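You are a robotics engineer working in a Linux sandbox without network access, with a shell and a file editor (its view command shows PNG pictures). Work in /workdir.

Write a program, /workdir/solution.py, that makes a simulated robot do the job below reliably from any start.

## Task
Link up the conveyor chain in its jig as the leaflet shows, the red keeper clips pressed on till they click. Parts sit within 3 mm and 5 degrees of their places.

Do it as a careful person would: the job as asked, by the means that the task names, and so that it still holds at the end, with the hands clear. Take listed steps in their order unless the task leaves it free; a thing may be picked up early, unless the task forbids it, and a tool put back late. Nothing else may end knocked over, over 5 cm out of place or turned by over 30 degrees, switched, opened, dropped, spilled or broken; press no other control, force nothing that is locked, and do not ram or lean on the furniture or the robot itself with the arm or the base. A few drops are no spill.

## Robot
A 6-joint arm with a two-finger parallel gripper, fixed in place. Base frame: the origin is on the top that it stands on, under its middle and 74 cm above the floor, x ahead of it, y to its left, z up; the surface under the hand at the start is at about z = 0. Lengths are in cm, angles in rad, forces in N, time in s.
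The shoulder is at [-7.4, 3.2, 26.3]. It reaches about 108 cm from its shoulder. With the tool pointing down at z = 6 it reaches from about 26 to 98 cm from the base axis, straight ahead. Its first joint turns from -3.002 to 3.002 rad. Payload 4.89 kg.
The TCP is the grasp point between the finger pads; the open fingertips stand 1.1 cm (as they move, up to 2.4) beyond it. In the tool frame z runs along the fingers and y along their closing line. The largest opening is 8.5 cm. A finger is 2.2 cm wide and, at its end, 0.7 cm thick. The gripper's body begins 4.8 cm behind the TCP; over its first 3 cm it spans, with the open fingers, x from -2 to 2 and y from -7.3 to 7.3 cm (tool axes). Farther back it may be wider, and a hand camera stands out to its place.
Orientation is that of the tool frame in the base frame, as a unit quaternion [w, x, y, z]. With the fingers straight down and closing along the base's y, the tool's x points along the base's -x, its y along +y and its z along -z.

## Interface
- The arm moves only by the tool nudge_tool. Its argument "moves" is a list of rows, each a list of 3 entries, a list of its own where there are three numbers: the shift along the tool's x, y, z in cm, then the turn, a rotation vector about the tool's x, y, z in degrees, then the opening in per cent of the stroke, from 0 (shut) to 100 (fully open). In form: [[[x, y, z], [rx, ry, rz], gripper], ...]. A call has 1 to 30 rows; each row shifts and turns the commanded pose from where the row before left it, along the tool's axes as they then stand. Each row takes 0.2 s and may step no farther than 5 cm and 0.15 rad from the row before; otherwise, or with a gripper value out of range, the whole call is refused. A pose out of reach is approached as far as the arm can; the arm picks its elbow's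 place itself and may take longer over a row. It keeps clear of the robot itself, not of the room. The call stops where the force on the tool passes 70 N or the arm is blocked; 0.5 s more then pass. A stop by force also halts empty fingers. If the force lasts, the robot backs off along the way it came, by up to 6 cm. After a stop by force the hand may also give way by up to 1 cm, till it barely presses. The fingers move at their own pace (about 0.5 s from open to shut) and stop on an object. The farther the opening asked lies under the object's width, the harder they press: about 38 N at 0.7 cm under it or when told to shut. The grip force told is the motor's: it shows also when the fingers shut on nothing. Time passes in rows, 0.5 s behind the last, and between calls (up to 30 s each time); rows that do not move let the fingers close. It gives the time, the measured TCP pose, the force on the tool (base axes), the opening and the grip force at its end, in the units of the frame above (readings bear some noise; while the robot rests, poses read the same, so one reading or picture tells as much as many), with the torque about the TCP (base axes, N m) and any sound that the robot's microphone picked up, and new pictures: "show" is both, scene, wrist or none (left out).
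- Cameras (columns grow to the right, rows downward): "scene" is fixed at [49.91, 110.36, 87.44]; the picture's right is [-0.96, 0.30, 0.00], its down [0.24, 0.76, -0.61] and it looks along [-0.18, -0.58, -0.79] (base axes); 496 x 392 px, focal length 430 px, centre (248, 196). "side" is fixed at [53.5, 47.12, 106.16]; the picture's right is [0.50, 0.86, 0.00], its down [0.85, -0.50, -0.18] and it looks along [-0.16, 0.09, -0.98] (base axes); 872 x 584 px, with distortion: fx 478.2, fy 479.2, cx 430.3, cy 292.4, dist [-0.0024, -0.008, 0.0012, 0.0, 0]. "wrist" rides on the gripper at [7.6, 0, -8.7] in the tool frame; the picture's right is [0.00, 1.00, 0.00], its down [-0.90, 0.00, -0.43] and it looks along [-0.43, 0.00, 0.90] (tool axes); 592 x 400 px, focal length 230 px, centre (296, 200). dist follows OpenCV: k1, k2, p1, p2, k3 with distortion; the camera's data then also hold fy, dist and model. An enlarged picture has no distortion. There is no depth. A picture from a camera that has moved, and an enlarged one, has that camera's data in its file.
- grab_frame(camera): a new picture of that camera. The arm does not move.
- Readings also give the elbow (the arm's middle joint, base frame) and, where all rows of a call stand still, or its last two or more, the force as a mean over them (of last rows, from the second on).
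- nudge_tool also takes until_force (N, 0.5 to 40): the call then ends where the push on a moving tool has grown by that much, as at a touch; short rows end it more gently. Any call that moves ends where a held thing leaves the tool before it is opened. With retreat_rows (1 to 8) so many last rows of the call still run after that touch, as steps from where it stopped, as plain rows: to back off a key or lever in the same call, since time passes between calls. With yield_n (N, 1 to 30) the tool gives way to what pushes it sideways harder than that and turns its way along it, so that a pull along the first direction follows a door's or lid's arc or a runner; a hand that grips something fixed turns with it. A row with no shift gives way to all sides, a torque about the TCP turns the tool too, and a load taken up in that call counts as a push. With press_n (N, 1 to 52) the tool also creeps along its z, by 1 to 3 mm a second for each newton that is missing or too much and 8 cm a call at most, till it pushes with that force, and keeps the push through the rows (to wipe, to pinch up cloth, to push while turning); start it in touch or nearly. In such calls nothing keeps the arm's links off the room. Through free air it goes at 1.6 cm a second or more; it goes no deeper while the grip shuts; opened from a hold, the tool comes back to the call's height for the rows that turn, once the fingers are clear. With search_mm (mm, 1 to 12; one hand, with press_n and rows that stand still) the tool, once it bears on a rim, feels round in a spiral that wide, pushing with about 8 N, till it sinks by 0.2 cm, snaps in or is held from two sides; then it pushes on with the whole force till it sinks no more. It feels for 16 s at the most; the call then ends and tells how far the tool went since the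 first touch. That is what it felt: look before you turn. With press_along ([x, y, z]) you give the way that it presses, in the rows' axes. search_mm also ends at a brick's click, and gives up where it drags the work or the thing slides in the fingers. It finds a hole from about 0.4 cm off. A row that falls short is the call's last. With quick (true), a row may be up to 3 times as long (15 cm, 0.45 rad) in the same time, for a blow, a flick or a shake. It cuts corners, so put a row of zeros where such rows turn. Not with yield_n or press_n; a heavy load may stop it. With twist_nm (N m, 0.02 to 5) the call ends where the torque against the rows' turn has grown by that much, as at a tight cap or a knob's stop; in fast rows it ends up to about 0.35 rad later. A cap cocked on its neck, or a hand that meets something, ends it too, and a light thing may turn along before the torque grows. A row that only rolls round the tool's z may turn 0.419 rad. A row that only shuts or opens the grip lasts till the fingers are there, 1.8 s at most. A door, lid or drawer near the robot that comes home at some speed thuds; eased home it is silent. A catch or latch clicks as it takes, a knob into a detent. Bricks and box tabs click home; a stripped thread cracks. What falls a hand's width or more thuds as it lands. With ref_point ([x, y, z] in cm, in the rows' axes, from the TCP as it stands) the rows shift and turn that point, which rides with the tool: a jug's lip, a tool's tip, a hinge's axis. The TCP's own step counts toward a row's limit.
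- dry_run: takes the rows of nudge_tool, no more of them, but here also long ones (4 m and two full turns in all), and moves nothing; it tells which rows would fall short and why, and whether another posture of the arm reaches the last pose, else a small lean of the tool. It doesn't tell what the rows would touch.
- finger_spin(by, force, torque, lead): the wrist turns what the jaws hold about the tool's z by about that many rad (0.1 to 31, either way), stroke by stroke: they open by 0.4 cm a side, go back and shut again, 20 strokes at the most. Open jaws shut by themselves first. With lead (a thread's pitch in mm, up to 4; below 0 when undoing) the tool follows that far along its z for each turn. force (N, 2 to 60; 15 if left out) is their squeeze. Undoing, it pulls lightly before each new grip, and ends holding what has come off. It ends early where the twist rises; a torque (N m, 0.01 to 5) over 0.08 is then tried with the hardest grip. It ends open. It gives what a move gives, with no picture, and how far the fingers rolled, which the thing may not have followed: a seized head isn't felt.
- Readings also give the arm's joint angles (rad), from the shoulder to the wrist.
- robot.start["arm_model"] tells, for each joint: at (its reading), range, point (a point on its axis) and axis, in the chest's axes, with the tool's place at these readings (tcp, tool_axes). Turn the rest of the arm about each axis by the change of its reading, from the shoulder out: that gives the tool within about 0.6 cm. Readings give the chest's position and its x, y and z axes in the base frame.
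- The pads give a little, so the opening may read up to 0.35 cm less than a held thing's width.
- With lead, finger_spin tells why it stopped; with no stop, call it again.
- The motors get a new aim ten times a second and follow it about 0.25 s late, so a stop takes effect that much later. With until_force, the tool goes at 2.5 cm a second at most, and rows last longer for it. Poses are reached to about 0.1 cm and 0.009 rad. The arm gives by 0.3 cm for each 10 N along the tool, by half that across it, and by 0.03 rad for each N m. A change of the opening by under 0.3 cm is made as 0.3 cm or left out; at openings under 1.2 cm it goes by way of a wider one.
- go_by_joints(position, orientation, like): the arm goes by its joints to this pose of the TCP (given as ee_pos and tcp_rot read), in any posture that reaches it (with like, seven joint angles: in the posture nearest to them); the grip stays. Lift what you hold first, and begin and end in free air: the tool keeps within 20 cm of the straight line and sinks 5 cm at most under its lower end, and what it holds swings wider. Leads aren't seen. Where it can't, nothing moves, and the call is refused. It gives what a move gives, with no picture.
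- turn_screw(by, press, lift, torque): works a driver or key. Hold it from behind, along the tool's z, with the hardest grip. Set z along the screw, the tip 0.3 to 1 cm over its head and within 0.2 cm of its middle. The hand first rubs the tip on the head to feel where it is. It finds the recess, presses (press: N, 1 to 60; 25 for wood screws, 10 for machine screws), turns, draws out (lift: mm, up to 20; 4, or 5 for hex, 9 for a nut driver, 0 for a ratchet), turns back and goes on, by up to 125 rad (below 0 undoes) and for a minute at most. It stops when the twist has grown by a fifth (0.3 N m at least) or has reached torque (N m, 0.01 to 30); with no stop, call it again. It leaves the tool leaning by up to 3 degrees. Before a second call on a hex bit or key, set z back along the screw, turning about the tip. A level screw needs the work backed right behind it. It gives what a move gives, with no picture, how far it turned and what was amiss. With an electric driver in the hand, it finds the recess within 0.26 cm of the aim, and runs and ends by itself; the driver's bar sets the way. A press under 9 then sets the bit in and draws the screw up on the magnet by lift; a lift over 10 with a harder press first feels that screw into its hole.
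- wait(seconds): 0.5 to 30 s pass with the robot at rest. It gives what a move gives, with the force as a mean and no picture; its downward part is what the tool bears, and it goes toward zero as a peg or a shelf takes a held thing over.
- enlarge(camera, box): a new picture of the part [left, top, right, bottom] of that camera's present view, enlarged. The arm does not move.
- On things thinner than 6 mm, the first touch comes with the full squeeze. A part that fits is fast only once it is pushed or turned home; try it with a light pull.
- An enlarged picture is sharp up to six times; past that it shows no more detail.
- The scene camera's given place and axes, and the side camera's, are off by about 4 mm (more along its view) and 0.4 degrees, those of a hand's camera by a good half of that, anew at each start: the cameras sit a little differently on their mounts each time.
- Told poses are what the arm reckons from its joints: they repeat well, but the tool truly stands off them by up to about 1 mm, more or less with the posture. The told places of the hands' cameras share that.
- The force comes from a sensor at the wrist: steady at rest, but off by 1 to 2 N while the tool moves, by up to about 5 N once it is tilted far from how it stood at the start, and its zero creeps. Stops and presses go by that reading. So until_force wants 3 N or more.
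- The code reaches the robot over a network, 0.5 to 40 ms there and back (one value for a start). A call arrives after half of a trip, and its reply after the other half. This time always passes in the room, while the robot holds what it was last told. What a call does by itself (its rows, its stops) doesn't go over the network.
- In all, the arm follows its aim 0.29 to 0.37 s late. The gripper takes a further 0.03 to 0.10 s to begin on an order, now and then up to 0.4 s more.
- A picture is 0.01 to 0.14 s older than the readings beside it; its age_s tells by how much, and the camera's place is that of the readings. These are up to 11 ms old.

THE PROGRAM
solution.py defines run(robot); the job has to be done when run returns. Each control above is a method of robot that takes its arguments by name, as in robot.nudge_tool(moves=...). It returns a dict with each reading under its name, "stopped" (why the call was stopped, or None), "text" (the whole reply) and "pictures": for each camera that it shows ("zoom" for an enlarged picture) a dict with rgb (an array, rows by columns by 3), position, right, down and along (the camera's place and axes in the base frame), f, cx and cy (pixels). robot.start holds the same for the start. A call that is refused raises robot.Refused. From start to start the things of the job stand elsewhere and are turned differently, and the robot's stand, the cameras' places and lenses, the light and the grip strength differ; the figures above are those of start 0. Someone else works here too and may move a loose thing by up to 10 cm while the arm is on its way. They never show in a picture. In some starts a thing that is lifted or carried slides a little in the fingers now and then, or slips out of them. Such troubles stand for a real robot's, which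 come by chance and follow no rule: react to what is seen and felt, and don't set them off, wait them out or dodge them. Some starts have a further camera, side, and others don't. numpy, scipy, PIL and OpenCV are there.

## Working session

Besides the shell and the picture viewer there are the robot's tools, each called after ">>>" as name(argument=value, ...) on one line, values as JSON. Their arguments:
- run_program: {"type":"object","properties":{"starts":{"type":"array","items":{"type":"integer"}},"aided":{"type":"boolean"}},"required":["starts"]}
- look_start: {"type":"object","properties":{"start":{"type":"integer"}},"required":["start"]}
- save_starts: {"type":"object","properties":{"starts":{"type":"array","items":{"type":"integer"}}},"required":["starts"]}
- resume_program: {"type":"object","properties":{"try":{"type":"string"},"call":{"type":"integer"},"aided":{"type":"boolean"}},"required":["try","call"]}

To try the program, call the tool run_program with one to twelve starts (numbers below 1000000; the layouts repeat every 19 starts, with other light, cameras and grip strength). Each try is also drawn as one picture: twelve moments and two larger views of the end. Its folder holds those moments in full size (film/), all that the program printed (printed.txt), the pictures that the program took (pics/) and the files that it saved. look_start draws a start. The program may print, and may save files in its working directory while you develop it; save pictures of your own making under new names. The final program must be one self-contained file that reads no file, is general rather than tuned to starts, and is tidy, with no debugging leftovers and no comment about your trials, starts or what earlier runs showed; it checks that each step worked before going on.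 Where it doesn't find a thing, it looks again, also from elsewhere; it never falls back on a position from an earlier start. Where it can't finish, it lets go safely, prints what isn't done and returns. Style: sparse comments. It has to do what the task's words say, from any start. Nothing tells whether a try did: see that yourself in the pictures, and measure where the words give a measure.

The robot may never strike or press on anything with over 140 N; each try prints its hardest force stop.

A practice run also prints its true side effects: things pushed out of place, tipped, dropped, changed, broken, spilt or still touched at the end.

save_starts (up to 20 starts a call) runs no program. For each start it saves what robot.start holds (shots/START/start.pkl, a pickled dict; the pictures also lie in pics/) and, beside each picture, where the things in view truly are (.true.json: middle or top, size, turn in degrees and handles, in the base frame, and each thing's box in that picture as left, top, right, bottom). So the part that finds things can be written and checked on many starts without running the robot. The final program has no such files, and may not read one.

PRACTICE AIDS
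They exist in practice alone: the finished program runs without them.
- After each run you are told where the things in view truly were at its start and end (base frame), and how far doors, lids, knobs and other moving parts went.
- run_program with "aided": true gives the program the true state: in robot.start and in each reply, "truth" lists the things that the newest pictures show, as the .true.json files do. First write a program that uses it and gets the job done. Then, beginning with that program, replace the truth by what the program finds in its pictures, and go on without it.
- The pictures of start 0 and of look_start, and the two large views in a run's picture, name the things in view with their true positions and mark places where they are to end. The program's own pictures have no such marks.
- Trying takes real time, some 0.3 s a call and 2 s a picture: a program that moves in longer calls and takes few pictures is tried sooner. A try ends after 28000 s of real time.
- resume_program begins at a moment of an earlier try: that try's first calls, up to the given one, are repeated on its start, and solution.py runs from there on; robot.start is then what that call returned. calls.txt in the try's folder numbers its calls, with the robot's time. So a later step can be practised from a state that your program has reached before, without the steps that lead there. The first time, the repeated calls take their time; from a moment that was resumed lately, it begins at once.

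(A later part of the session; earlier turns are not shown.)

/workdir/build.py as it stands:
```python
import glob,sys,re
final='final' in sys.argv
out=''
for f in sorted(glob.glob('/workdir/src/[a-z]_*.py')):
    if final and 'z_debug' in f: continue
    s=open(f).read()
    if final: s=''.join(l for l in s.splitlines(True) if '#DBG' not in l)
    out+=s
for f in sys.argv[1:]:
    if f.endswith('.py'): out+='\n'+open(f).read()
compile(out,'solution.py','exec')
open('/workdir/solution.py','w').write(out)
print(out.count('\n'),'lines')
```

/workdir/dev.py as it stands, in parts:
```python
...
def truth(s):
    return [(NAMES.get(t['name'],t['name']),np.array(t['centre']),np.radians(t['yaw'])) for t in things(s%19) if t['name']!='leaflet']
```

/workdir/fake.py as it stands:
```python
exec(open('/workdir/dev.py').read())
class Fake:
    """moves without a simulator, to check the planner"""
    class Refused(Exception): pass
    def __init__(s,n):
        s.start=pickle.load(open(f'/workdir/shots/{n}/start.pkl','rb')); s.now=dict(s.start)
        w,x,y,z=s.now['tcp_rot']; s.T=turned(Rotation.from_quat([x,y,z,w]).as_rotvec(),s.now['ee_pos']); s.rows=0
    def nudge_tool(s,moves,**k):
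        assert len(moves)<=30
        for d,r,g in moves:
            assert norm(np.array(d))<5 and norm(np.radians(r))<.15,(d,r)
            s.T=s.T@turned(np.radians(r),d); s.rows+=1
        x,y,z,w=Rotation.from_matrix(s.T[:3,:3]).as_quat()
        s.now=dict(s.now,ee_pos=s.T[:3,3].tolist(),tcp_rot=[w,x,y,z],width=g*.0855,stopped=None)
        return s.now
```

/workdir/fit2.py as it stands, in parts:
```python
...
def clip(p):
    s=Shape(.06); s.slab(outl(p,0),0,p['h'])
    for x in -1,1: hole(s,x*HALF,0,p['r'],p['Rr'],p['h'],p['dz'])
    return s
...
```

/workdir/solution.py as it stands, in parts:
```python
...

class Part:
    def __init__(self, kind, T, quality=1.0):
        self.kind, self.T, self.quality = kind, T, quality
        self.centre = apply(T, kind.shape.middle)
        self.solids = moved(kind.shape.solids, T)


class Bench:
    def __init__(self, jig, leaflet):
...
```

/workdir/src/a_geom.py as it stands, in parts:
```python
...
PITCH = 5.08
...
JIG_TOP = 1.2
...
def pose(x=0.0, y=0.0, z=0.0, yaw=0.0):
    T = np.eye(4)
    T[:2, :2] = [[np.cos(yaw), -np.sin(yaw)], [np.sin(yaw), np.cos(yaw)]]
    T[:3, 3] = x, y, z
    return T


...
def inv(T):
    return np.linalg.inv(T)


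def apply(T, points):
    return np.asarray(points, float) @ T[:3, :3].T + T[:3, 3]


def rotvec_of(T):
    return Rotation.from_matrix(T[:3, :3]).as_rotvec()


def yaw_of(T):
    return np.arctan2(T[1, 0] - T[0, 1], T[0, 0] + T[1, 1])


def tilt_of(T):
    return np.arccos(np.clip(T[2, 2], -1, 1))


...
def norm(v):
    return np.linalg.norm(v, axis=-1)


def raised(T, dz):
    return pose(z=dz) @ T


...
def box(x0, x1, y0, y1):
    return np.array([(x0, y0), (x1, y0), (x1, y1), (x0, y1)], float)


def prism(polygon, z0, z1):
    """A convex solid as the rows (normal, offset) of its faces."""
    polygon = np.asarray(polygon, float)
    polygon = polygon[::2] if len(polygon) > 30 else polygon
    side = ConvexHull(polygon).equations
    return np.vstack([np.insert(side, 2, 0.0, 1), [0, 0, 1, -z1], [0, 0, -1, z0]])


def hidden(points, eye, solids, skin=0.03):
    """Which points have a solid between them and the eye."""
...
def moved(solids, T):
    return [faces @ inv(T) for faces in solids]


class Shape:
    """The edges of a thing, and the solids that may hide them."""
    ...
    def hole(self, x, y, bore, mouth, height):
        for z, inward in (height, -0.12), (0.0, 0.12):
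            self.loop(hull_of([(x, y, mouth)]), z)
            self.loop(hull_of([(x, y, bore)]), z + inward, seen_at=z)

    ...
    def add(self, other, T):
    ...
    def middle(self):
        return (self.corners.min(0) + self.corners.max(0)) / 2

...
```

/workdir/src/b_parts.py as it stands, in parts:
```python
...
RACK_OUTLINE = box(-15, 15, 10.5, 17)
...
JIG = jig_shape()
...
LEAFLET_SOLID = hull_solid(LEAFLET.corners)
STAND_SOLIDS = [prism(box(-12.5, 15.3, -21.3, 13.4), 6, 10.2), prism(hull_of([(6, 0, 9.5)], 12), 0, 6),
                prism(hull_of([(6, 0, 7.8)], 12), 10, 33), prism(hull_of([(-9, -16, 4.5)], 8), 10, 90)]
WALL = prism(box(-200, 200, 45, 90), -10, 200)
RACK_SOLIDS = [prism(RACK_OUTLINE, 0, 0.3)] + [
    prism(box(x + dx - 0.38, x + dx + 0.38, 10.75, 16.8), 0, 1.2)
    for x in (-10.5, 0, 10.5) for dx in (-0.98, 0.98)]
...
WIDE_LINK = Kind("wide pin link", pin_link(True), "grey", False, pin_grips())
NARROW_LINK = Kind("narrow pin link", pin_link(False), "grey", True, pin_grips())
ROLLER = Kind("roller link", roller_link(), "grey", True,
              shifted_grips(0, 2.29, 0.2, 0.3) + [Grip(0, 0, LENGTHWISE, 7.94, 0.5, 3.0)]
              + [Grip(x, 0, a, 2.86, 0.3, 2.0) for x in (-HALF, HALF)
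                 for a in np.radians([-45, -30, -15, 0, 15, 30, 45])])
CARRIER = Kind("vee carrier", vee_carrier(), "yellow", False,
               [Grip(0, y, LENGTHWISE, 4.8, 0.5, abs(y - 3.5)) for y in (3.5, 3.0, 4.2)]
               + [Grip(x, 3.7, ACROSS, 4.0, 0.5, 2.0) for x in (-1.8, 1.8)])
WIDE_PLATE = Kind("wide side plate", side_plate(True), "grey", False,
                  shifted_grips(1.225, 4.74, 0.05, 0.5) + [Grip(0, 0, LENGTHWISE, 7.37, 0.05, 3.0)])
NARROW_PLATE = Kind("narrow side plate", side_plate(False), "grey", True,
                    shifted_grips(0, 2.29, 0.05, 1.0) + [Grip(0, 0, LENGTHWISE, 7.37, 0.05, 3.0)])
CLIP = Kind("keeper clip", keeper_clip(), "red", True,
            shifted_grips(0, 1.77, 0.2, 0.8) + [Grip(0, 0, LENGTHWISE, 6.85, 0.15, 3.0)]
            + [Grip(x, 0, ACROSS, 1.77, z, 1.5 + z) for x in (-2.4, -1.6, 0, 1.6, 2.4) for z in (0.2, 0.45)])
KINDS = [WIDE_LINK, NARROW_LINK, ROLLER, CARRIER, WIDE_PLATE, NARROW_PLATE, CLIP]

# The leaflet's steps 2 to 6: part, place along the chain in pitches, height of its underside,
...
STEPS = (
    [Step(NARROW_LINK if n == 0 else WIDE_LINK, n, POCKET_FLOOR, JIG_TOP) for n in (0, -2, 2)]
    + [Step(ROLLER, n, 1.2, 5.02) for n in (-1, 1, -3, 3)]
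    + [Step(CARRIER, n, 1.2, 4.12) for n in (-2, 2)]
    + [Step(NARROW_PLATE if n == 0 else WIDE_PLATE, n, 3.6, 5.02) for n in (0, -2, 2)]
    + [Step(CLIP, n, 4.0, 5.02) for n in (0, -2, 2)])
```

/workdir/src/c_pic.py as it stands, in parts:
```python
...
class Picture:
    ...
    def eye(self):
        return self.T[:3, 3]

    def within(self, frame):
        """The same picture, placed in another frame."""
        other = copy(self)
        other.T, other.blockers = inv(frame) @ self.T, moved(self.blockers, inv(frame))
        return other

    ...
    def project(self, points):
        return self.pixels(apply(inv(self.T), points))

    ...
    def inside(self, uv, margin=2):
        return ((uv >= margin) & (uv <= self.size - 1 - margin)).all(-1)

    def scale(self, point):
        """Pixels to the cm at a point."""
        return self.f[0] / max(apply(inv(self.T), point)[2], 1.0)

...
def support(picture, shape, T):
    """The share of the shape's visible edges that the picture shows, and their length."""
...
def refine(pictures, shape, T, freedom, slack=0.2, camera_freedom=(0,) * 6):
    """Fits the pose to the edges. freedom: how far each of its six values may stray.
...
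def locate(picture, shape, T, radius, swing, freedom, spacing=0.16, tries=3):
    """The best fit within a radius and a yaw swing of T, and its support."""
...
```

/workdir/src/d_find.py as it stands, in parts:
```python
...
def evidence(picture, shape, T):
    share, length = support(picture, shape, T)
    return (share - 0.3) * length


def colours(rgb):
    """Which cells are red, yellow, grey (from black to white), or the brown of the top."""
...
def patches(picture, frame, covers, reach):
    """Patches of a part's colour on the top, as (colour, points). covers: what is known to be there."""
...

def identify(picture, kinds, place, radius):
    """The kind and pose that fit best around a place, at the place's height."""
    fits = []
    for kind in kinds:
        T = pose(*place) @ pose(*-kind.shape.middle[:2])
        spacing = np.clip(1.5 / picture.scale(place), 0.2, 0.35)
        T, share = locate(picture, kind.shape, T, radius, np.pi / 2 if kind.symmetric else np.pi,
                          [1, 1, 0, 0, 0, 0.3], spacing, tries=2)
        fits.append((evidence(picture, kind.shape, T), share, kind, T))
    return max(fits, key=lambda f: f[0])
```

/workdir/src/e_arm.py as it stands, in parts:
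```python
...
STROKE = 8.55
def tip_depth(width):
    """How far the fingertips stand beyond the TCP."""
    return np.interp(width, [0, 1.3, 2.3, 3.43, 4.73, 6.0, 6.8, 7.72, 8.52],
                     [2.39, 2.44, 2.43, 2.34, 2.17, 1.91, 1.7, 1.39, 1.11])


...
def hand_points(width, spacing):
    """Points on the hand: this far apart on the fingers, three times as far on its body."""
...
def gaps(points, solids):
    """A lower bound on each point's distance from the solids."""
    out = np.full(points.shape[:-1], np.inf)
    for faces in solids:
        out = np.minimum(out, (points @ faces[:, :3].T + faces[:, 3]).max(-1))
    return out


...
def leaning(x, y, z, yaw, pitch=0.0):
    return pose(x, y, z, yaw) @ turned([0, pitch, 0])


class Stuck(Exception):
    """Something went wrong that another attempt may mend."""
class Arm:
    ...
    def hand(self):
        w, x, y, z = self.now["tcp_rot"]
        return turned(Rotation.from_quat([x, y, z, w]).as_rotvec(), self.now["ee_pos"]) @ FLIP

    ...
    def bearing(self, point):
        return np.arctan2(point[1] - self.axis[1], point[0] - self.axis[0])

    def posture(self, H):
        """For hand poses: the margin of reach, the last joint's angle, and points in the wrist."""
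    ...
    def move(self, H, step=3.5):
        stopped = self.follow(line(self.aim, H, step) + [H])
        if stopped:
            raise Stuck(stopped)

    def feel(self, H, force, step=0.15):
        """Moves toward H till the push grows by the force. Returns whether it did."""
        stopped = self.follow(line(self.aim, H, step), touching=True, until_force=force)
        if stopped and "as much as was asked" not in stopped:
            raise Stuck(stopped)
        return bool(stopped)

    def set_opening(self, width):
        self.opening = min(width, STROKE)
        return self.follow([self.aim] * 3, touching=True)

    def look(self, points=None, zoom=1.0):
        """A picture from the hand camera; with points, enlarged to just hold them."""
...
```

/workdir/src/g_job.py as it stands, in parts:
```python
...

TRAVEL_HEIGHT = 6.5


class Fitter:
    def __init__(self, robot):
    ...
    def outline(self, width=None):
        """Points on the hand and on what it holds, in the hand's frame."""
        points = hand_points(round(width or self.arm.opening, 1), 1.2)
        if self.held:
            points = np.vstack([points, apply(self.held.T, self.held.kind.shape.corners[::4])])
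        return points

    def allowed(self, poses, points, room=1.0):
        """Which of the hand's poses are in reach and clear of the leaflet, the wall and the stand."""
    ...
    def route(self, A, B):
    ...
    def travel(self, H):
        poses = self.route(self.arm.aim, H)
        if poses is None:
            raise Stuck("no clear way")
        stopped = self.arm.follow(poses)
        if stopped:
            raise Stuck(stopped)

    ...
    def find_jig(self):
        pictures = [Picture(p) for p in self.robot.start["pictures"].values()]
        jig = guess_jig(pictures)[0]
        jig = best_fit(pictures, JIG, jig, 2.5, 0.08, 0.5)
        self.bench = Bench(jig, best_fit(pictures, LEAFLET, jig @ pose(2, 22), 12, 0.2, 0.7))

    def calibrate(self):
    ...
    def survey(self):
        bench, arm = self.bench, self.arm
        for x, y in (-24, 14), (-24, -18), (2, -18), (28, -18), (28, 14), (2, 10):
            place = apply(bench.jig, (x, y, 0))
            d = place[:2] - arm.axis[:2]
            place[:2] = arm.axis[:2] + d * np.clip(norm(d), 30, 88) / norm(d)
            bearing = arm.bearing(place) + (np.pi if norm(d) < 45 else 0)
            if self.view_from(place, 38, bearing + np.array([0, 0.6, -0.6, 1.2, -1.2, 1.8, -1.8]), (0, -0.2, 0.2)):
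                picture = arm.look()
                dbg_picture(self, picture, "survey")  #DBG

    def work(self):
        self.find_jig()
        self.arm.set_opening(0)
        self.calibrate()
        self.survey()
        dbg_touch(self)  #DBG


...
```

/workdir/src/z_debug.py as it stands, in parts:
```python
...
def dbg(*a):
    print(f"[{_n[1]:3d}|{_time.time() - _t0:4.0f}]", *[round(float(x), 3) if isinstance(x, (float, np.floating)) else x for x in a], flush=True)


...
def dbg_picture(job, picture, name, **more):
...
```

```bash
cd /workdir && python - <<'E'
s=open('src/d_find.py').read()
a=s.index('def identify')
s=s[:a]+'''def identify(picture, kinds, place, radius):
    """The part that fits best around a place, at the place's height, or None."""
    best, most = None, 4.5
    for kind in kinds:
        T = pose(*place) @ pose(*-kind.shape.middle[:2])
        spacing = np.clip(1.5 / picture.scale(place), 0.2, 0.35)
        T, share = locate(picture, kind.shape, T, radius, np.pi / 2 if kind.symmetric else np.pi,
                          [1, 1, 0, 0, 0, 0.3], spacing, tries=2)
        # From straight above, a pin looks like a hole.
        weight = evidence(picture, kind.shape, T) * (0.75 if kind in PLATES and place[2] < 0.6 else 1)
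        if share > 0.42 and weight > most:
            best, most = Part(kind, T, picture.scale(place)), weight
    return best
'''
open('src/d_find.py','w').write(s)
s=open('src/b_parts.py').read()
s=s.replace('''KINDS = [WIDE_LINK, NARROW_LINK, ROLLER, CARRIER, WIDE_PLATE, NARROW_PLATE, CLIP]
''','''PLATES = [WIDE_PLATE, NARROW_PLATE]
KINDS = [WIDE_LINK, NARROW_LINK, ROLLER, CARRIER, *PLATES, CLIP]
''')
s+='''

class Part:
    def __init__(self, kind, T, detail=0.0):
        self.kind, self.T, self.detail = kind, T, detail
        self.centre = apply(T, kind.shape.middle)
        self.solids = moved(kind.shape.solids, T)
'''
open('src/b_parts.py','w').write(s)
E
cat > src/f_bench.py <<'E'


# ---------------------------------------------------------------- what stands where

class Bench:
    def __init__(self, jig, leaflet):
        self.jig, self.leaflet = jig, leaflet
        self.loose, self.fitted = [], []

    def seat(self, step):
        return self.jig @ pose(step.pitches * PITCH, 0, step.seat)

    def fixtures(self):
        return moved([LEAFLET_SOLID], self.leaflet) + moved([WALL], self.jig) + STAND_SOLIDS

    def clutter(self, near, without=None):
        """The solids of the top, the jig, the rack and the parts around a point."""
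        solids = moved([np.array([[0, 0, 1.0, 0]])] + JIG.solids + RACK_SOLIDS, self.jig)
        for part in self.loose + self.fitted:
            if part is not without and norm(part.centre[:2] - near[:2]) < 16:
                solids += part.solids
        return solids

    def assembly(self, near):
        """The jig with the parts fitted around a point, as one shape in the jig's frame."""
        shape = Shape()
        shape.add(JIG, np.eye(4))
        for part in self.fitted:
            if norm(part.centre[:2] - near[:2]) < 12:
                shape.add(part.kind.shape, inv(self.jig) @ part.T)
        return shape

    def parts_in(self, picture, reach):
        """The loose parts that a picture shows."""
        known = self.fixtures() + [s for part in self.fitted for s in part.solids]
        grey = moved(JIG.solids + [prism(RACK_OUTLINE, 0, 1.2)], self.jig)
        covers = {"red": known, "yellow": known, "grey": known + grey}
        found = []
        for colour, points in patches(picture, self.jig, covers, reach):
            while len(points) > 55:
                place = np.r_[points.mean(0)[:2], self.jig[2, 3]]
                radius = max(1.5, norm(points[:, :2] - place[:2]).max() - 2.5)
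                part = identify(picture, [kind for kind in KINDS if kind.colour == colour], place, radius)
                covered = part and hidden(points, picture.eye, part.solids, -0.6)
                if not part or covered.sum() < 40:
                    break
                found.append(part)
                points = points[~covered]
        for x in -10.5, 0, 10.5:
            place = apply(self.jig, (x, 13, 1.2))
            if picture.inside(picture.project(place), 10) and norm(place[:2] - picture.eye[:2]) < reach:
                part = identify(picture, PLATES, place, 2.5)
                found += [part] if part else []
        return found

    def update(self, picture, reach):
        """Takes in what a picture shows. Returns the parts seen in it."""
        found = self.parts_in(picture, reach)
        self.loose = [part for part in self.loose if not self.is_gone(picture, part)]
        for part in found:
            same = [old for old in self.loose if norm(old.centre[:2] - part.centre[:2]) < 2.5]
            if not any(old.detail > 1.2 * part.detail and norm(old.centre[:2] - part.centre[:2]) < 0.6
                       for old in same):
                self.loose = [old for old in self.loose if old not in same] + [part]
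        return found

    def is_gone(self, picture, part):
        points = apply(part.T, [(x, part.kind.shape.middle[1] / 1.5, 0.4) for x in (-1, 0, 1)])
        uv = picture.project(points)
        if not picture.inside(uv).all() or hidden(points, picture.eye, picture.blockers + self.fixtures(), -0.3).any():
            return False
        column, row = uv.round().astype(int).T
        masks = colours(cv2.GaussianBlur(picture.rgb, (0, 0), 1))
        return not masks[part.kind.colour][row, column].any()
E
python - <<'E'
s=open('/workdir/src/g_job.py').read()
s=s.replace('''TRAVEL_HEIGHT = 6.5
''','''TRAVEL_HEIGHT = 6.5
LEANS = np.radians([0, -12, 12, -20, 20, -28, 28, -35, 35, -42, 42])
Grasp = namedtuple("Grasp", "part grip G opening cost direct")
''')
s=s.replace('''                picture = arm.look()
                dbg_picture(self, picture, "survey")  #DBG
''','''                picture = arm.look()
                dbg_picture(self, picture, "survey")  #DBG
                bench.update(picture, 42)
        dbg("survey", [(p.kind.name, p.centre[:2].round(1).tolist()) for p in bench.loose], len(bench.loose))  #DBG
''')
a=s.index("    def work(self):")
s=s[:a]+'''    # ---- picking up

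    def seats(self, step, G):
        """The part's poses in its seat that the hand can bring it to, with the part at G in the hand."""
        seat = self.bench.seat(step)
        seats = [seat, seat @ pose(yaw=np.pi)] if step.kind.symmetric else [seat]
        points = hand_points(6.0, 1.2)
        seats = [T for T in seats if self.allowed([T @ inv(G), raised(T, 6) @ inv(G)], points).all()]
        return sorted(seats, key=lambda T: abs(self.arm.posture(T @ inv(G))[1]))

    def best_grasp(self, part, step):
        """The cheapest grasp with room for the fingers, or None. G is the part's pose in the hand."""
        options = []
        for grip in part.kind.grips:
            for flip in 0, np.pi:
                for lean in LEANS:
                    tips = leaning(grip.x, grip.y, grip.height + 1.1 * abs(np.sin(lean)), grip.yaw + flip, lean)
                    G = inv(tips @ pose(z=tip_depth(grip.width)))
                    turn = abs(self.arm.posture(part.T @ inv(G))[1] - self.arm.posture(self.arm.aim)[1])
                    direct = grip.cost < 1 and not lean and bool(self.seats(step, G))
                    options.append(Grasp(part, grip, G, 0, grip.cost + 3 * abs(lean) + 0.05 * turn + 2 * (not direct), direct))
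        clutter = self.bench.clutter(part.centre, part)
        best = None
        for option in sorted(options, key=lambda o: o.cost):
            if best and best.cost < option.cost:
                break
            H = part.T @ inv(option.G)
            if not self.allowed([H, raised(H, TRAVEL_HEIGHT)], hand_points(round(option.grip.width + 1, 1), 1.2), 0.5).all():
                continue
            for spare, cost in (1.6, 0), (1.0, 0.2), (0.6, 0.6):
                opening = min(option.grip.width + spare, STROKE)
                points = apply(raised(H, 0.25), hand_points(round(opening, 1), 0.35))
                points = points[points[:, 2] < 5.5]
                gap = min(gaps(points, clutter).min(), gaps(points + (0, 0, 1.5), clutter).min(),
                          gaps(points, part.solids).min() + 0.1)
                cost += option.cost + 20 * max(0.28 - gap, 0)
                if gap > 0.05 and not (best and best.cost <= cost):
                    best = option._replace(opening=opening, cost=cost)
        return best

    def choose(self, step):
        grasps = [self.best_grasp(part, step) for part in self.bench.loose if part.kind is step.kind]
        seat = self.bench.seat(step)[:3, 3]
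        return min(filter(None, grasps), key=lambda g: g.cost + 0.01 * norm(g.part.centre - seat), default=None)

    def above(self, grasp):
        T = grasp.part.T
        return raised(T, TRAVEL_HEIGHT - T[2, 3]) @ inv(grasp.G)

    def pick(self, step):
        """Takes up a part for the step. Returns the grasp."""
        arm, bench = self.arm, self.bench
        for _ in range(5):
            grasp = self.choose(step)
            if not grasp:
                raise Stuck(f"no {step.kind.name} to pick up")
            arm.opening = grasp.opening
            self.travel(self.above(grasp))
            picture = arm.look()
            dbg_picture(self, picture, "pick")  #DBG
            seen = [part for part in bench.update(picture, 16) if part.kind is step.kind
                    and norm(part.centre - grasp.part.centre) < 1.5]
            if not seen:
                dbg("not where it was", step.kind.name, grasp.part.centre)  #DBG
                bench.loose = [part for part in bench.loose if part is not grasp.part]
                continue
            grasp = self.best_grasp(seen[0], step)
            if grasp and norm(rotvec_of(self.above(grasp) @ inv(arm.aim))) < 0.3:
                break
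        else:
            raise Stuck(f"no steady look at a {step.kind.name}")
        dbg("pick", step.kind.name, grasp.part.centre, np.degrees(yaw_of(grasp.part.T)), grasp.grip, "cost", grasp.cost, "open", grasp.opening, "direct", grasp.direct, "lean", np.degrees(tilt_of(grasp.G)))  #DBG
        H = grasp.part.T @ inv(grasp.G)
        arm.opening = grasp.opening
        arm.move(self.above(grasp))
        touched = arm.feel(H, 5, 0.3)
        if touched and arm.hand[2, 3] > H[2, 3] + 0.25:
            raise Stuck("the fingers met something on the way down")
        arm.set_opening(max(grasp.grip.width - 1.0, 0))
        dbg("  gripped", arm.width, arm.now["grasp_force"], "off", (inv(H) @ arm.hand)[:3, 3], arm.now["wrist_force"])  #DBG
        if not -0.5 < arm.width - grasp.grip.width < 0.25:
            raise Stuck("the grip missed")
        bench.loose = [part for part in bench.loose if part is not grasp.part]
        self.held = Part(step.kind, grasp.G)
        arm.move(self.above(grasp), 1.5)
        return grasp

    def let_go(self, grasp, spare=0.9):
        arm = self.arm
        arm.set_opening(grasp.grip.width + spare)
        self.held = None
        lowest = apply(arm.aim, self.outline())[:, 2].min()
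        arm.move(raised(arm.aim, max(TRAVEL_HEIGHT - lowest, 1.0)), 1.5)

    def park(self, grasp):
        """Sets the held part down on a free spot where an upright hand can take it well."""
        arm, bench = self.arm, self.bench
        spots = [apply(bench.jig, (x, y, 0)) for x in range(-30, 31, 3) for y in range(-30, -9, 3)]
        spots = [spot for spot in spots if 42 < norm(spot[:2] - arm.axis[:2]) < 78]

        def cost(spot):
            room = min([14] + [norm(part.centre[:2] - spot[:2]) for part in bench.loose])
            return 0.1 * norm(spot - arm.aim[:3, 3]) - room + 0.1 * norm(spot - bench.jig[:3, 3])

        now = arm.aim @ self.held.T
        for spot in sorted(spots, key=cost)[:20]:
            for turn in 0, 0.8, -0.8, 1.6, -1.6, 2.4, -2.4, np.pi:
                yaw = yaw_of(now) + arm.bearing(spot) - arm.bearing(now[:3, 3]) + turn
                T = pose(*spot, yaw) @ pose(*-self.held.kind.shape.middle[:2])
                H = T @ inv(self.held.T)
                over = raised(H, TRAVEL_HEIGHT)
                if (self.allowed([H, over], self.outline()).all() and self.route(arm.aim, over)
                        and gaps(apply(H, hand_points(8.5, 1.2)), bench.clutter(spot)[1:]).min() > 0.5):
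                    self.travel(over)
                    arm.feel(raised(H, -0.3), 4, 0.25)
                    dbg("  parked", T[:3, 3], "dz", arm.hand[2, 3] - H[2, 3])  #DBG
                    bench.loose.append(Part(self.held.kind, T))
                    return self.let_go(grasp, 1.4)
        raise Stuck("no free spot")

    # ---- fitting

    def sight(self, step):
        """Measures the part in the hand and the jig around its seat, in one picture. Returns the jig's error."""
        arm, bench, shape = self.arm, self.bench, self.held.kind.shape
        seat = bench.seat(step)
        around = apply(seat, np.c_[box(-7, 7, -3.5, 4.5), np.full(4, JIG_TOP - step.seat)])
        picture = arm.look(np.vstack([around, apply(arm.hand @ self.held.T, shape.corners)]))
        dbg_picture(self, picture, "sight", pitches=step.pitches)  #DBG
        in_hand = picture.within(arm.hand)
        G = refine([in_hand], shape, self.held.T, [0.5, 0.1, 0.2, 0.01, 0.05, 0.04], 0.2)
        share = support(in_hand, shape, G)[0]
        dbg("  in hand", G[:3, 3] - self.held.T[:3, 3], np.degrees(rotvec_of(G @ inv(self.held.T))), "share", share)  #DBG
        self.held = Part(self.held.kind, G)
        picture.blockers += moved(self.held.solids, arm.hand)
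        assembly, on_jig = bench.assembly(seat[:3, 3]), picture.within(bench.jig)
        error = refine([on_jig], assembly, np.eye(4), [0.1, 0.1, 0, 0, 0, 0], 0.1)
        dbg("  jig error", error[:3, 3], "share", support(on_jig, assembly, error))  #DBG
        return bench.jig @ error @ inv(bench.jig)

    def fit(self, step, grasp):
        arm, bench = self.arm, self.bench
        seat = self.seats(step, self.held.T)[0]
        self.travel(raised(seat, TRAVEL_HEIGHT - step.seat) @ inv(self.held.T))
        rise = step.entry - step.seat
        arm.move(raised(seat, rise + 1.2) @ inv(self.held.T), 1.5)
        seat = self.sight(step) @ seat
        H = seat @ inv(self.held.T)
        arm.move(raised(H, rise + 0.5), 0.4)
        dbg("  lined up", (inv(seat) @ arm.hand @ self.held.T)[:3, 3], np.degrees(rotvec_of(inv(seat) @ arm.hand @ self.held.T)), arm.now["wrist_force"])  #DBG
        for force in 4, 6, 8:
            arm.feel(raised(H, -0.4), force, 0.15)
            dbg("  down", (inv(seat) @ arm.hand @ self.held.T)[:3, 3], arm.now["wrist_force"], arm.now["ft_torque"], arm.now["text"][-200:] if step.kind is CLIP else "")  #DBG
            if arm.hand[2, 3] - H[2, 3] < 0.15:
                break
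        if step.kind is CLIP:
            arm.feel(raised(H, -1.5), 28, 0.1)
            dbg("  pressed", (inv(seat) @ arm.hand @ self.held.T)[:3, 3], arm.now)  #DBG
        self.let_go(grasp)
        bench.fitted.append(Part(step.kind, bench.seat(step)))
        picture = arm.look(apply(seat, step.kind.shape.corners), 0.7)
        dbg_picture(self, picture, "check", pitches=step.pitches)  #DBG

    def work(self):
        self.find_jig()
        self.arm.set_opening(0)
        self.calibrate()
        self.survey()
        for step in STEPS:
            dbg("=====", step.kind.name, step.pitches)  #DBG
            grasp = self.pick(step)
            if not grasp.direct:
                self.park(grasp)
                grasp = self.pick(step)
            self.fit(step, grasp)


def run(robot):
    Fitter(robot).work()
'''
open('/workdir/src/g_job.py','w').write(s)
E
cat > t10.py <<'E'
exec(open('fake.py').read())
K={k.name:k for k in KINDS}
for s in range(19):
    r=Fake(s); j=Fitter(r); t=time.time(); j.find_jig()
    J=j.bench.jig; y=round(yaw_of(J)/(np.pi/4))*np.pi/4
    tr=truth(s)
    c=[c for n,c,_ in tr if n=='narrow side plate'][0]
    for n,c,yw in tr:
        k=K[n]; j.bench.loose.append(Part(k,pose(c[0],c[1],1.2 if 'plate' in n else 0,yw)@pose(*-k.shape.middle[:2])))
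    out=[]
    for step in STEPS:
        g=j.choose(step)
        if not g: out.append('NONE:'+step.kind.name); continue
        rt=j.route(j.arm.aim,j.above(g))
        j.arm.aim=j.above(g); j.held=Part(step.kind,g.G)
        rt2=True
        if g.direct:
            H=raised(j.seats(step,g.G)[0],TRAVEL_HEIGHT-step.seat)@inv(g.G); rt2=j.route(j.arm.aim,H); j.arm.aim=H
        else: j.arm.aim=J@pose(0,-10,10)
        j.held=None
        if g.cost>.5 or not rt or not rt2: out.append(f'{step.kind.name}:c{g.cost:.1f} g{g.grip.cost:.1f} l{np.degrees(tilt_of(g.G)):.0f} o{g.opening-g.grip.width:.1f}'+('' if rt and rt2 else ' NOROUTE'))
        j.bench.loose.remove(g.part); j.bench.fitted.append(Part(step.kind,j.bench.seat(step)))
    print(s,len(tr),round(time.time()-t,1),out)
E
python t10.py
```

```text
0 15 3.7 ['wide pin link:c3.9 g0.0 l35 o1.6']
1 15 4.3 ['narrow pin link:c2.7 g0.0 l12 o1.6', 'roller link:c5.1 g2.0 l20 o1.6', 'keeper clip:c3.8 g0.4 l0 o1.0']
2 15 5.1 ['narrow pin link:c3.9 g0.0 l35 o1.6', 'wide pin link:c3.1 g0.0 l20 o1.6', 'keeper clip:c3.8 g0.4 l20 o1.0']
3 15 3.5 ['narrow pin link:c3.1 g0.0 l20 o1.6', 'wide pin link:c2.6 g0.0 l12 o1.6', 'wide pin link:c2.6 g0.0 l12 o1.6']
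4 15 3.7 []
5 15 3.5 ['wide pin link:c3.1 g0.0 l20 o1.6', 'roller link:c2.7 g0.0 l12 o1.6']
6 15 3.5 ['wide pin link:c3.1 g0.0 l20 o1.6', 'vee carrier:c3.1 g0.0 l20 o1.6']
7 15 3.9 ['roller link:c2.6 g0.0 l12 o1.6', 'roller link:c2.6 g0.0 l12 o1.6', 'roller link:c4.7 g2.0 l12 o1.6', 'vee carrier:c3.1 g0.0 l20 o1.6 NOROUTE']
8 15 3.5 ['narrow pin link:c2.7 g0.0 l12 o1.6']
9 15 3.4 ['roller link:c2.7 g0.0 l12 o1.6', 'vee carrier:c2.6 g0.0 l12 o1.6', 'keeper clip:c2.7 g0.0 l12 o1.6']
10 15 4.5 ['vee carrier:c2.7 g0.0 l12 o1.6', 'keeper clip:c4.0 g1.9 l0 o1.6']
11 15 3.6 ['roller link:c2.7 g0.0 l12 o1.6']
12 15 3.5 ['wide pin link:c3.1 g0.0 l20 o1.6', 'vee carrier:c2.6 g0.0 l12 o1.6']
13 15 3.9 ['wide pin link:c2.7 g0.0 l12 o1.6', 'vee carrier:c3.5 g0.0 l28 o1.6']
14 15 3.9 ['wide pin link:c2.6 g0.0 l12 o1.6', 'roller link:c3.1 g0.0 l20 o1.6']
15 15 4.3 ['wide pin link:c3.5 g0.0 l28 o1.6', 'vee carrier:c2.6 g0.0 l12 o1.6']
16 15 4.4 ['keeper clip:c2.6 g0.0 l12 o1.6']
17 15 4.1 ['narrow pin link:c2.7 g0.0 l12 o1.6', 'wide pin link:c3.1 g0.0 l20 o1.6', 'roller link:c2.7 g0.0 l12 o1.6', 'vee carrier:c2.7 g0.0 l12 o1.6']
18 15 4.3 ['wide pin link:c4.6 g2.0 l12 o1.6', 'roller link:c2.6 g0.0 l12 o1.6', 'roller link:c5.1 g2.0 l20 o1.6']
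```

```bash
cd /workdir && python build.py
```

```text
1276 lines
```

>>> run_program(starts=[4,12])

```text
start 4: the program ran to its end; ended at 493 s after 246 calls; force stops 0; side effects: none; picture: runs/011_start4/film.png
truly, at the start (base frame, cm): wide pin link middle [37.2, -31.6, 2.1], turned -168.0 degrees; wide side plate middle [60.5, -2.5, 1.4], turned -45.0 degrees; narrow pin link middle [55.8, 18.2, 2.1], turned 1.0 degrees; narrow side plate middle [67.5, -10.6, 1.4], turned -46.0 degrees; wide pin link middle [46.5, 7.8, 2.1], turned 62.0 degrees; wide side plate middle [75.3, -17.3, 1.4], turned -45.0 degrees; black roller link middle [69.8, -41.5, 1.2], turned 106.0 degrees; black roller link middle [66.4, -52.2, 1.2], turned 174.0 degrees; black roller link middle [50.4, -27.9, 1.2], turned 96.0 degrees; black roller link middle [82.4, -37.4, 1.2], turned -121.0 degrees; yellow vee carrier middle [29.8, -18.7, 1.2], turned -39.0 degrees; yellow vee carrier middle [84.7, -26.6, 1.2], turned -170.0 degrees; red keeper clip middle [70.7, -3.7, 0.5], turned -63.0 degrees; red keeper clip middle [38.8, 2.5, 0.5], turned 8.0 degrees; red keeper clip middle [59.9, -36.6, 0.5], turned 84.0 degrees
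truly, at the end (base frame, cm): wide pin link middle [66.4, -25.8, 2.9], turned -45.0 degrees; wide side plate middle [52.1, -11.4, 3.8], turned -45.0 degrees; narrow pin link middle [58.4, -19.5, 2.9], turned -45.0 degrees; narrow side plate middle [58.4, -19.4, 3.8], turned 135.0 degrees; wide pin link middle [52.0, -11.4, 2.9], turned -45.0 degrees; wide side plate middle [66.4, -25.8, 3.8], turned -45.0 degrees; black roller link middle [62.0, -23.0, 2.4], turned 135.0 degrees; black roller link middle [69.1, -30.2, 2.4], turned 135.0 degrees; black roller link middle [54.8, -15.9, 2.4], turned 135.0 degrees; black roller link middle [47.6, -8.7, 2.4], turned -45.0 degrees; yellow vee carrier middle [53.8, -9.7, 2.4], turned -45.0 degrees; yellow vee carrier middle [68.1, -24.0, 2.4], turned -45.0 degrees; red keeper clip middle [65.5, -26.6, 4.5], turned -45.0 degrees; red keeper clip middle [51.2, -12.3, 4.5], turned -45.0 degrees; red keeper clip middle [58.4, -19.5, 4.6], turned 135.0 degrees; leaflet middle [83.0, 3.8, 13.3], turned -44.0 degrees
.8] w 1.76 stopped in row 8: the force on the tool changed by as much as was aske {}
[185| 386]   down [0.016 0.027 0.176] [-0.5, 0.4, 0.8] [-0.06, -0.04, 0.04] [[1.0, 0.0, 0.0], [0.0, 1.0, 0.0], [0.0, 0.0, 1.0]]
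stopped in row 8: the force on the tool changed by as much as was asked; the commanded pose now lies on the row's line, as far along as the tool got
[186| 388]    call 4 {'until_force': 8} t 487.0 hand [ 65.54 -26.67   6.7 ] F [0.  0.3 0.8] w 1.76 stopped in row 4: the force on the tool changed by as much as was aske {}
[186| 388]   down [0.016 0.027 0.176] [0.0, 0.3, 0.8] [-0.06, -0.01, 0.06] [[1.0, 0.0, 0.0], [0.0, 1.0, 0.0], [0.0, 0.0, 1.0]]
stopped in row 4: the force on the tool changed by as much as was asked; the commanded pose now lies on the row's line, as far along as the tool got
[187| 392]    call 17 {'until_force': 28} t 490.5 hand [ 65.54 -26.71   6.57] F [-1.2  0.7  1.5] w 1.76 stopped in row 15: the force on the tool changed by as much as was ask {'heard': 'snap'}
[187| 392]   pressed [ 0.038 -0.014  0.046] {'stopped': "stopped in row 15: the force on the tool changed by as much as was asked; the commanded pose now lies on the row's line, as far along as the tool got", 'text': "time: 490.5\nee_pos: [65.54, -26.71, 6.57]\ntcp_rot: [-0.002, 0.385, 0.923, 0.0]\nwrist_force: [-1.2, 0.7, 1.5]\nft_torque: [-0.07, -0.07, 0.06]\nwidth: 1.76\ngrasp_force: 32.7\njoint angles: [-0.628, 0.686, 0.0, 1.695, 2.375, 1.573, 0.162]\nelbow: [28.19, -15.3, 59.19]\njoints allow a turn about the tool's z of: [2.793, -3.142]\nchest position: [-0.01, -0.0, 26.29]\nchest axes: [[1.0, 0.0, 0.0], [0.0, 1.0, 0.0], [0.0, 0.0, 1.0]]\nheard: snap\nstopped in row 15: the force on the tool changed by as much as was asked; the commanded pose now lies on the row's line, as far along as the tool got", 'time': 490.5, 'ee_pos': [65.54, -26.71, 6.57], 'tcp_rot': [-0.002, 0.385, 0.923, 0.0], 'wrist_force': [-1.2, 0.7, 1.5], 'ft_torque': [-0.07, -0.07, 0.06], 'width': 1.76, 'grasp_force': 32.7,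 'joint angles': [-0.628, 0.686, 0.0, 1.695, 2.375, 1.573, 0.162], 'elbow': [28.19, -15.3, 59.19], "joints allow a turn about the tool's z of": [2.793, -3.142], 'chest position': [-0.01, -0.0, 26.29], 'chest axes': [[1.0, 0.0, 0.0], [0.0, 1.0, 0.0], [0.0, 0.0, 1.0]], 'heard': 'snap', 'stopped in row 15': "the force on the tool changed by as much as was asked; the commanded pose now lies on the row's line, as far along as the tool got", 'pictures': {}}
[189| 395]    picture 57 check

start 12: the program crashed; ended at 428 s after 199 calls; force stops 0; side effects: side plate0 is still touched; picture: runs/011_start12/film.png
truly, at the start (base frame, cm): wide pin link middle [38.9, -23.4, 2.1], turned -160.0 degrees; wide side plate middle [44.5, 1.0, 1.4], turned 0.0 degrees; narrow pin link middle [33.6, -36.2, 2.1], turned 176.0 degrees; narrow side plate middle [54.8, 0.1, 1.4], turned 2.0 degrees; wide pin link middle [27.3, -0.6, 2.1], turned 68.0 degrees; wide side plate middle [65.5, 1.0, 1.4], turned 0.0 degrees; black roller link middle [82.7, -7.9, 1.2], turned -30.0 degrees; black roller link middle [59.6, -28.7, 1.2], turned -67.0 degrees; black roller link middle [89.0, -28.6, 1.2], turned -105.0 degrees; black roller link middle [69.0, -42.1, 1.2], turned -135.0 degrees; yellow vee carrier middle [35.0, 4.5, 1.2], turned 0.0 degrees; yellow vee carrier middle [79.7, -28.1, 1.2], turned -93.0 degrees; red keeper clip middle [58.6, -19.3, 0.5], turned 65.0 degrees; red keeper clip middle [48.2, -23.2, 0.5], turned 55.0 degrees; red keeper clip middle [68.6, -29.1, 0.5], turned -28.0 degrees; leaflet middle [51.2, 18.6, 13.3], turned -1.0 degrees
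truly, at the end (base frame, cm): wide pin link middle [44.9, -11.3, 2.9], turned 0.0 degrees; wide side plate middle [44.5, 1.6, 1.4], turned 0.0 degrees; narrow pin link middle [55.0, -12.5, 2.9], turned -180.0 degrees; narrow side plate middle [55.0, -12.5, 3.8], turned 0.0 degrees; wide pin link middle [65.1, -11.3, 2.9], turned 0.0 degrees; wide side plate middle [65.5, 1.0, 1.4], turned 0.0 degrees; black roller link middle [60.0, -12.5, 2.4], turned 0.0 degrees; black roller link middle [49.9, -12.6, 2.4], turned 0.0 degrees; black roller link middle [70.2, -12.5, 2.4], turned -180.0 degrees; black roller link middle [39.8, -12.5, 2.4], turned 180.0 degrees; yellow vee carrier middle [65.2, -8.9, 2.4], turned 0.0 degrees; yellow vee carrier middle [44.9, -8.9, 2.4], turned 0.0 degrees; red keeper clip middle [58.6, -19.3, 0.5], turned 65.0 degrees; red keeper clip middle [48.2, -23.2, 0.5], turned 55.0 degrees; red keeper clip middle [68.6, -29.1, 0.5], turned -28.0 degrees; leaflet middle [51.2, 18.6, 13.3], turned -1.0 degrees
04, -0.05, -0.01] 
[135| 299]    call 20 {'until_force': 6} t 385.4 hand [65.19 -9.17  3.99] F [-0.4 -0.2  1.2] w 4.79 stopped in row 20: the force on the tool changed by as much as was ask {}
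[135| 299]   down [ 0.005  0.033 -0.071] [-0.4, -0.2, 1.2] [0.05, -0.04, -0.02] 
[137| 301]    picture 42 check
[137| 301] ===== narrow side plate 0
[138| 303]    picture 43 pick
[138| 310] pick narrow side plate [54.821  0.11   1.419] 1.977 Grip(x=np.float64(0.0), y=0, yaw=0.0, width=2.29, height=0.05, cost=np.float64(0.0)) cost 0.0 open 3.89 direct True lean 0.0
[140| 314]    call 18 {'until_force': 5} t 403.5 hand [54.85  0.06  3.77] F [-0.6  0.3  0.6] w 3.84  {}
[141| 315]   gripped 2.28 28.9 off [ 0.027 -0.061  0.071] [-0.4, -0.2, 0.7]
[144| 319]    picture 44 sight
[144| 319]   in hand [-0.081 -0.028 -0.025] [0.237 0.478 0.023] share 0.602
[144| 319]   jig error [-0.011 -0.002  0.   ] share (0.5598754544757935, 53.04)
[145| 320]   lined up [0.066 0.024 1.946] [0.007 0.249 0.241] [0.1, 0.0, 0.2]
[146| 321]    call 16 {'until_force': 4} t 412.6 hand [ 55.09 -12.55   7.33] F [-0.3  0.  -0.2] w 2.28 stopped in row 7: the force on the tool changed by as much as was aske {}
[146| 321]   down [0.036 0.004 1.206] [-0.3, 0.0, -0.2] [0.02, -0.03, -0.02] 
[147| 324]    call 11 {'until_force': 6} t 415.4 hand [ 55.08 -12.56   6.17] F [-0.3  0.3  0.6] w 2.28 stopped in row 11: the force on the tool changed by as much as was ask {}
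[147| 324]   down [ 0.026 -0.001  0.046] [-0.3, 0.3, 0.6] [-0.04, -0.06, 0.01] 
[149| 326]    picture 45 check
[149| 326] ===== wide side plate -2
[150| 328]    picture 46 pick
[150| 329] pick wide side plate [44.502  0.967  1.419] 0.06 Grip(x=np.float64(0.0), y=1.225, yaw=0.0, width=4.74, height=0.05, cost=np.float64(0.0)) cost 0.0 open 6.34 direct True lean 0.0
[152| 332]    call 18 {'until_force': 5} t 427.0 hand [44.56  0.98  3.52] F [-0.3  0.3  0.4] w 6.32  {}
[153| 333]   gripped 3.76 1.6 off [0.088 0.053 0.423] [-1.6, 1.0, 10.1]
Traceback (most recent call last):
  File "solution.py", line 1233, in run
    Fitter(robot).work()
    ~~~~~~~~~~~~~~~~~~^^
  File "solution.py", line 1225, in work
    grasp = self.pick(step)
  File "solution.py", line 1136, in pick
    raise Stuck("the grip missed")
<run_path>.Stuck: the grip missed
```

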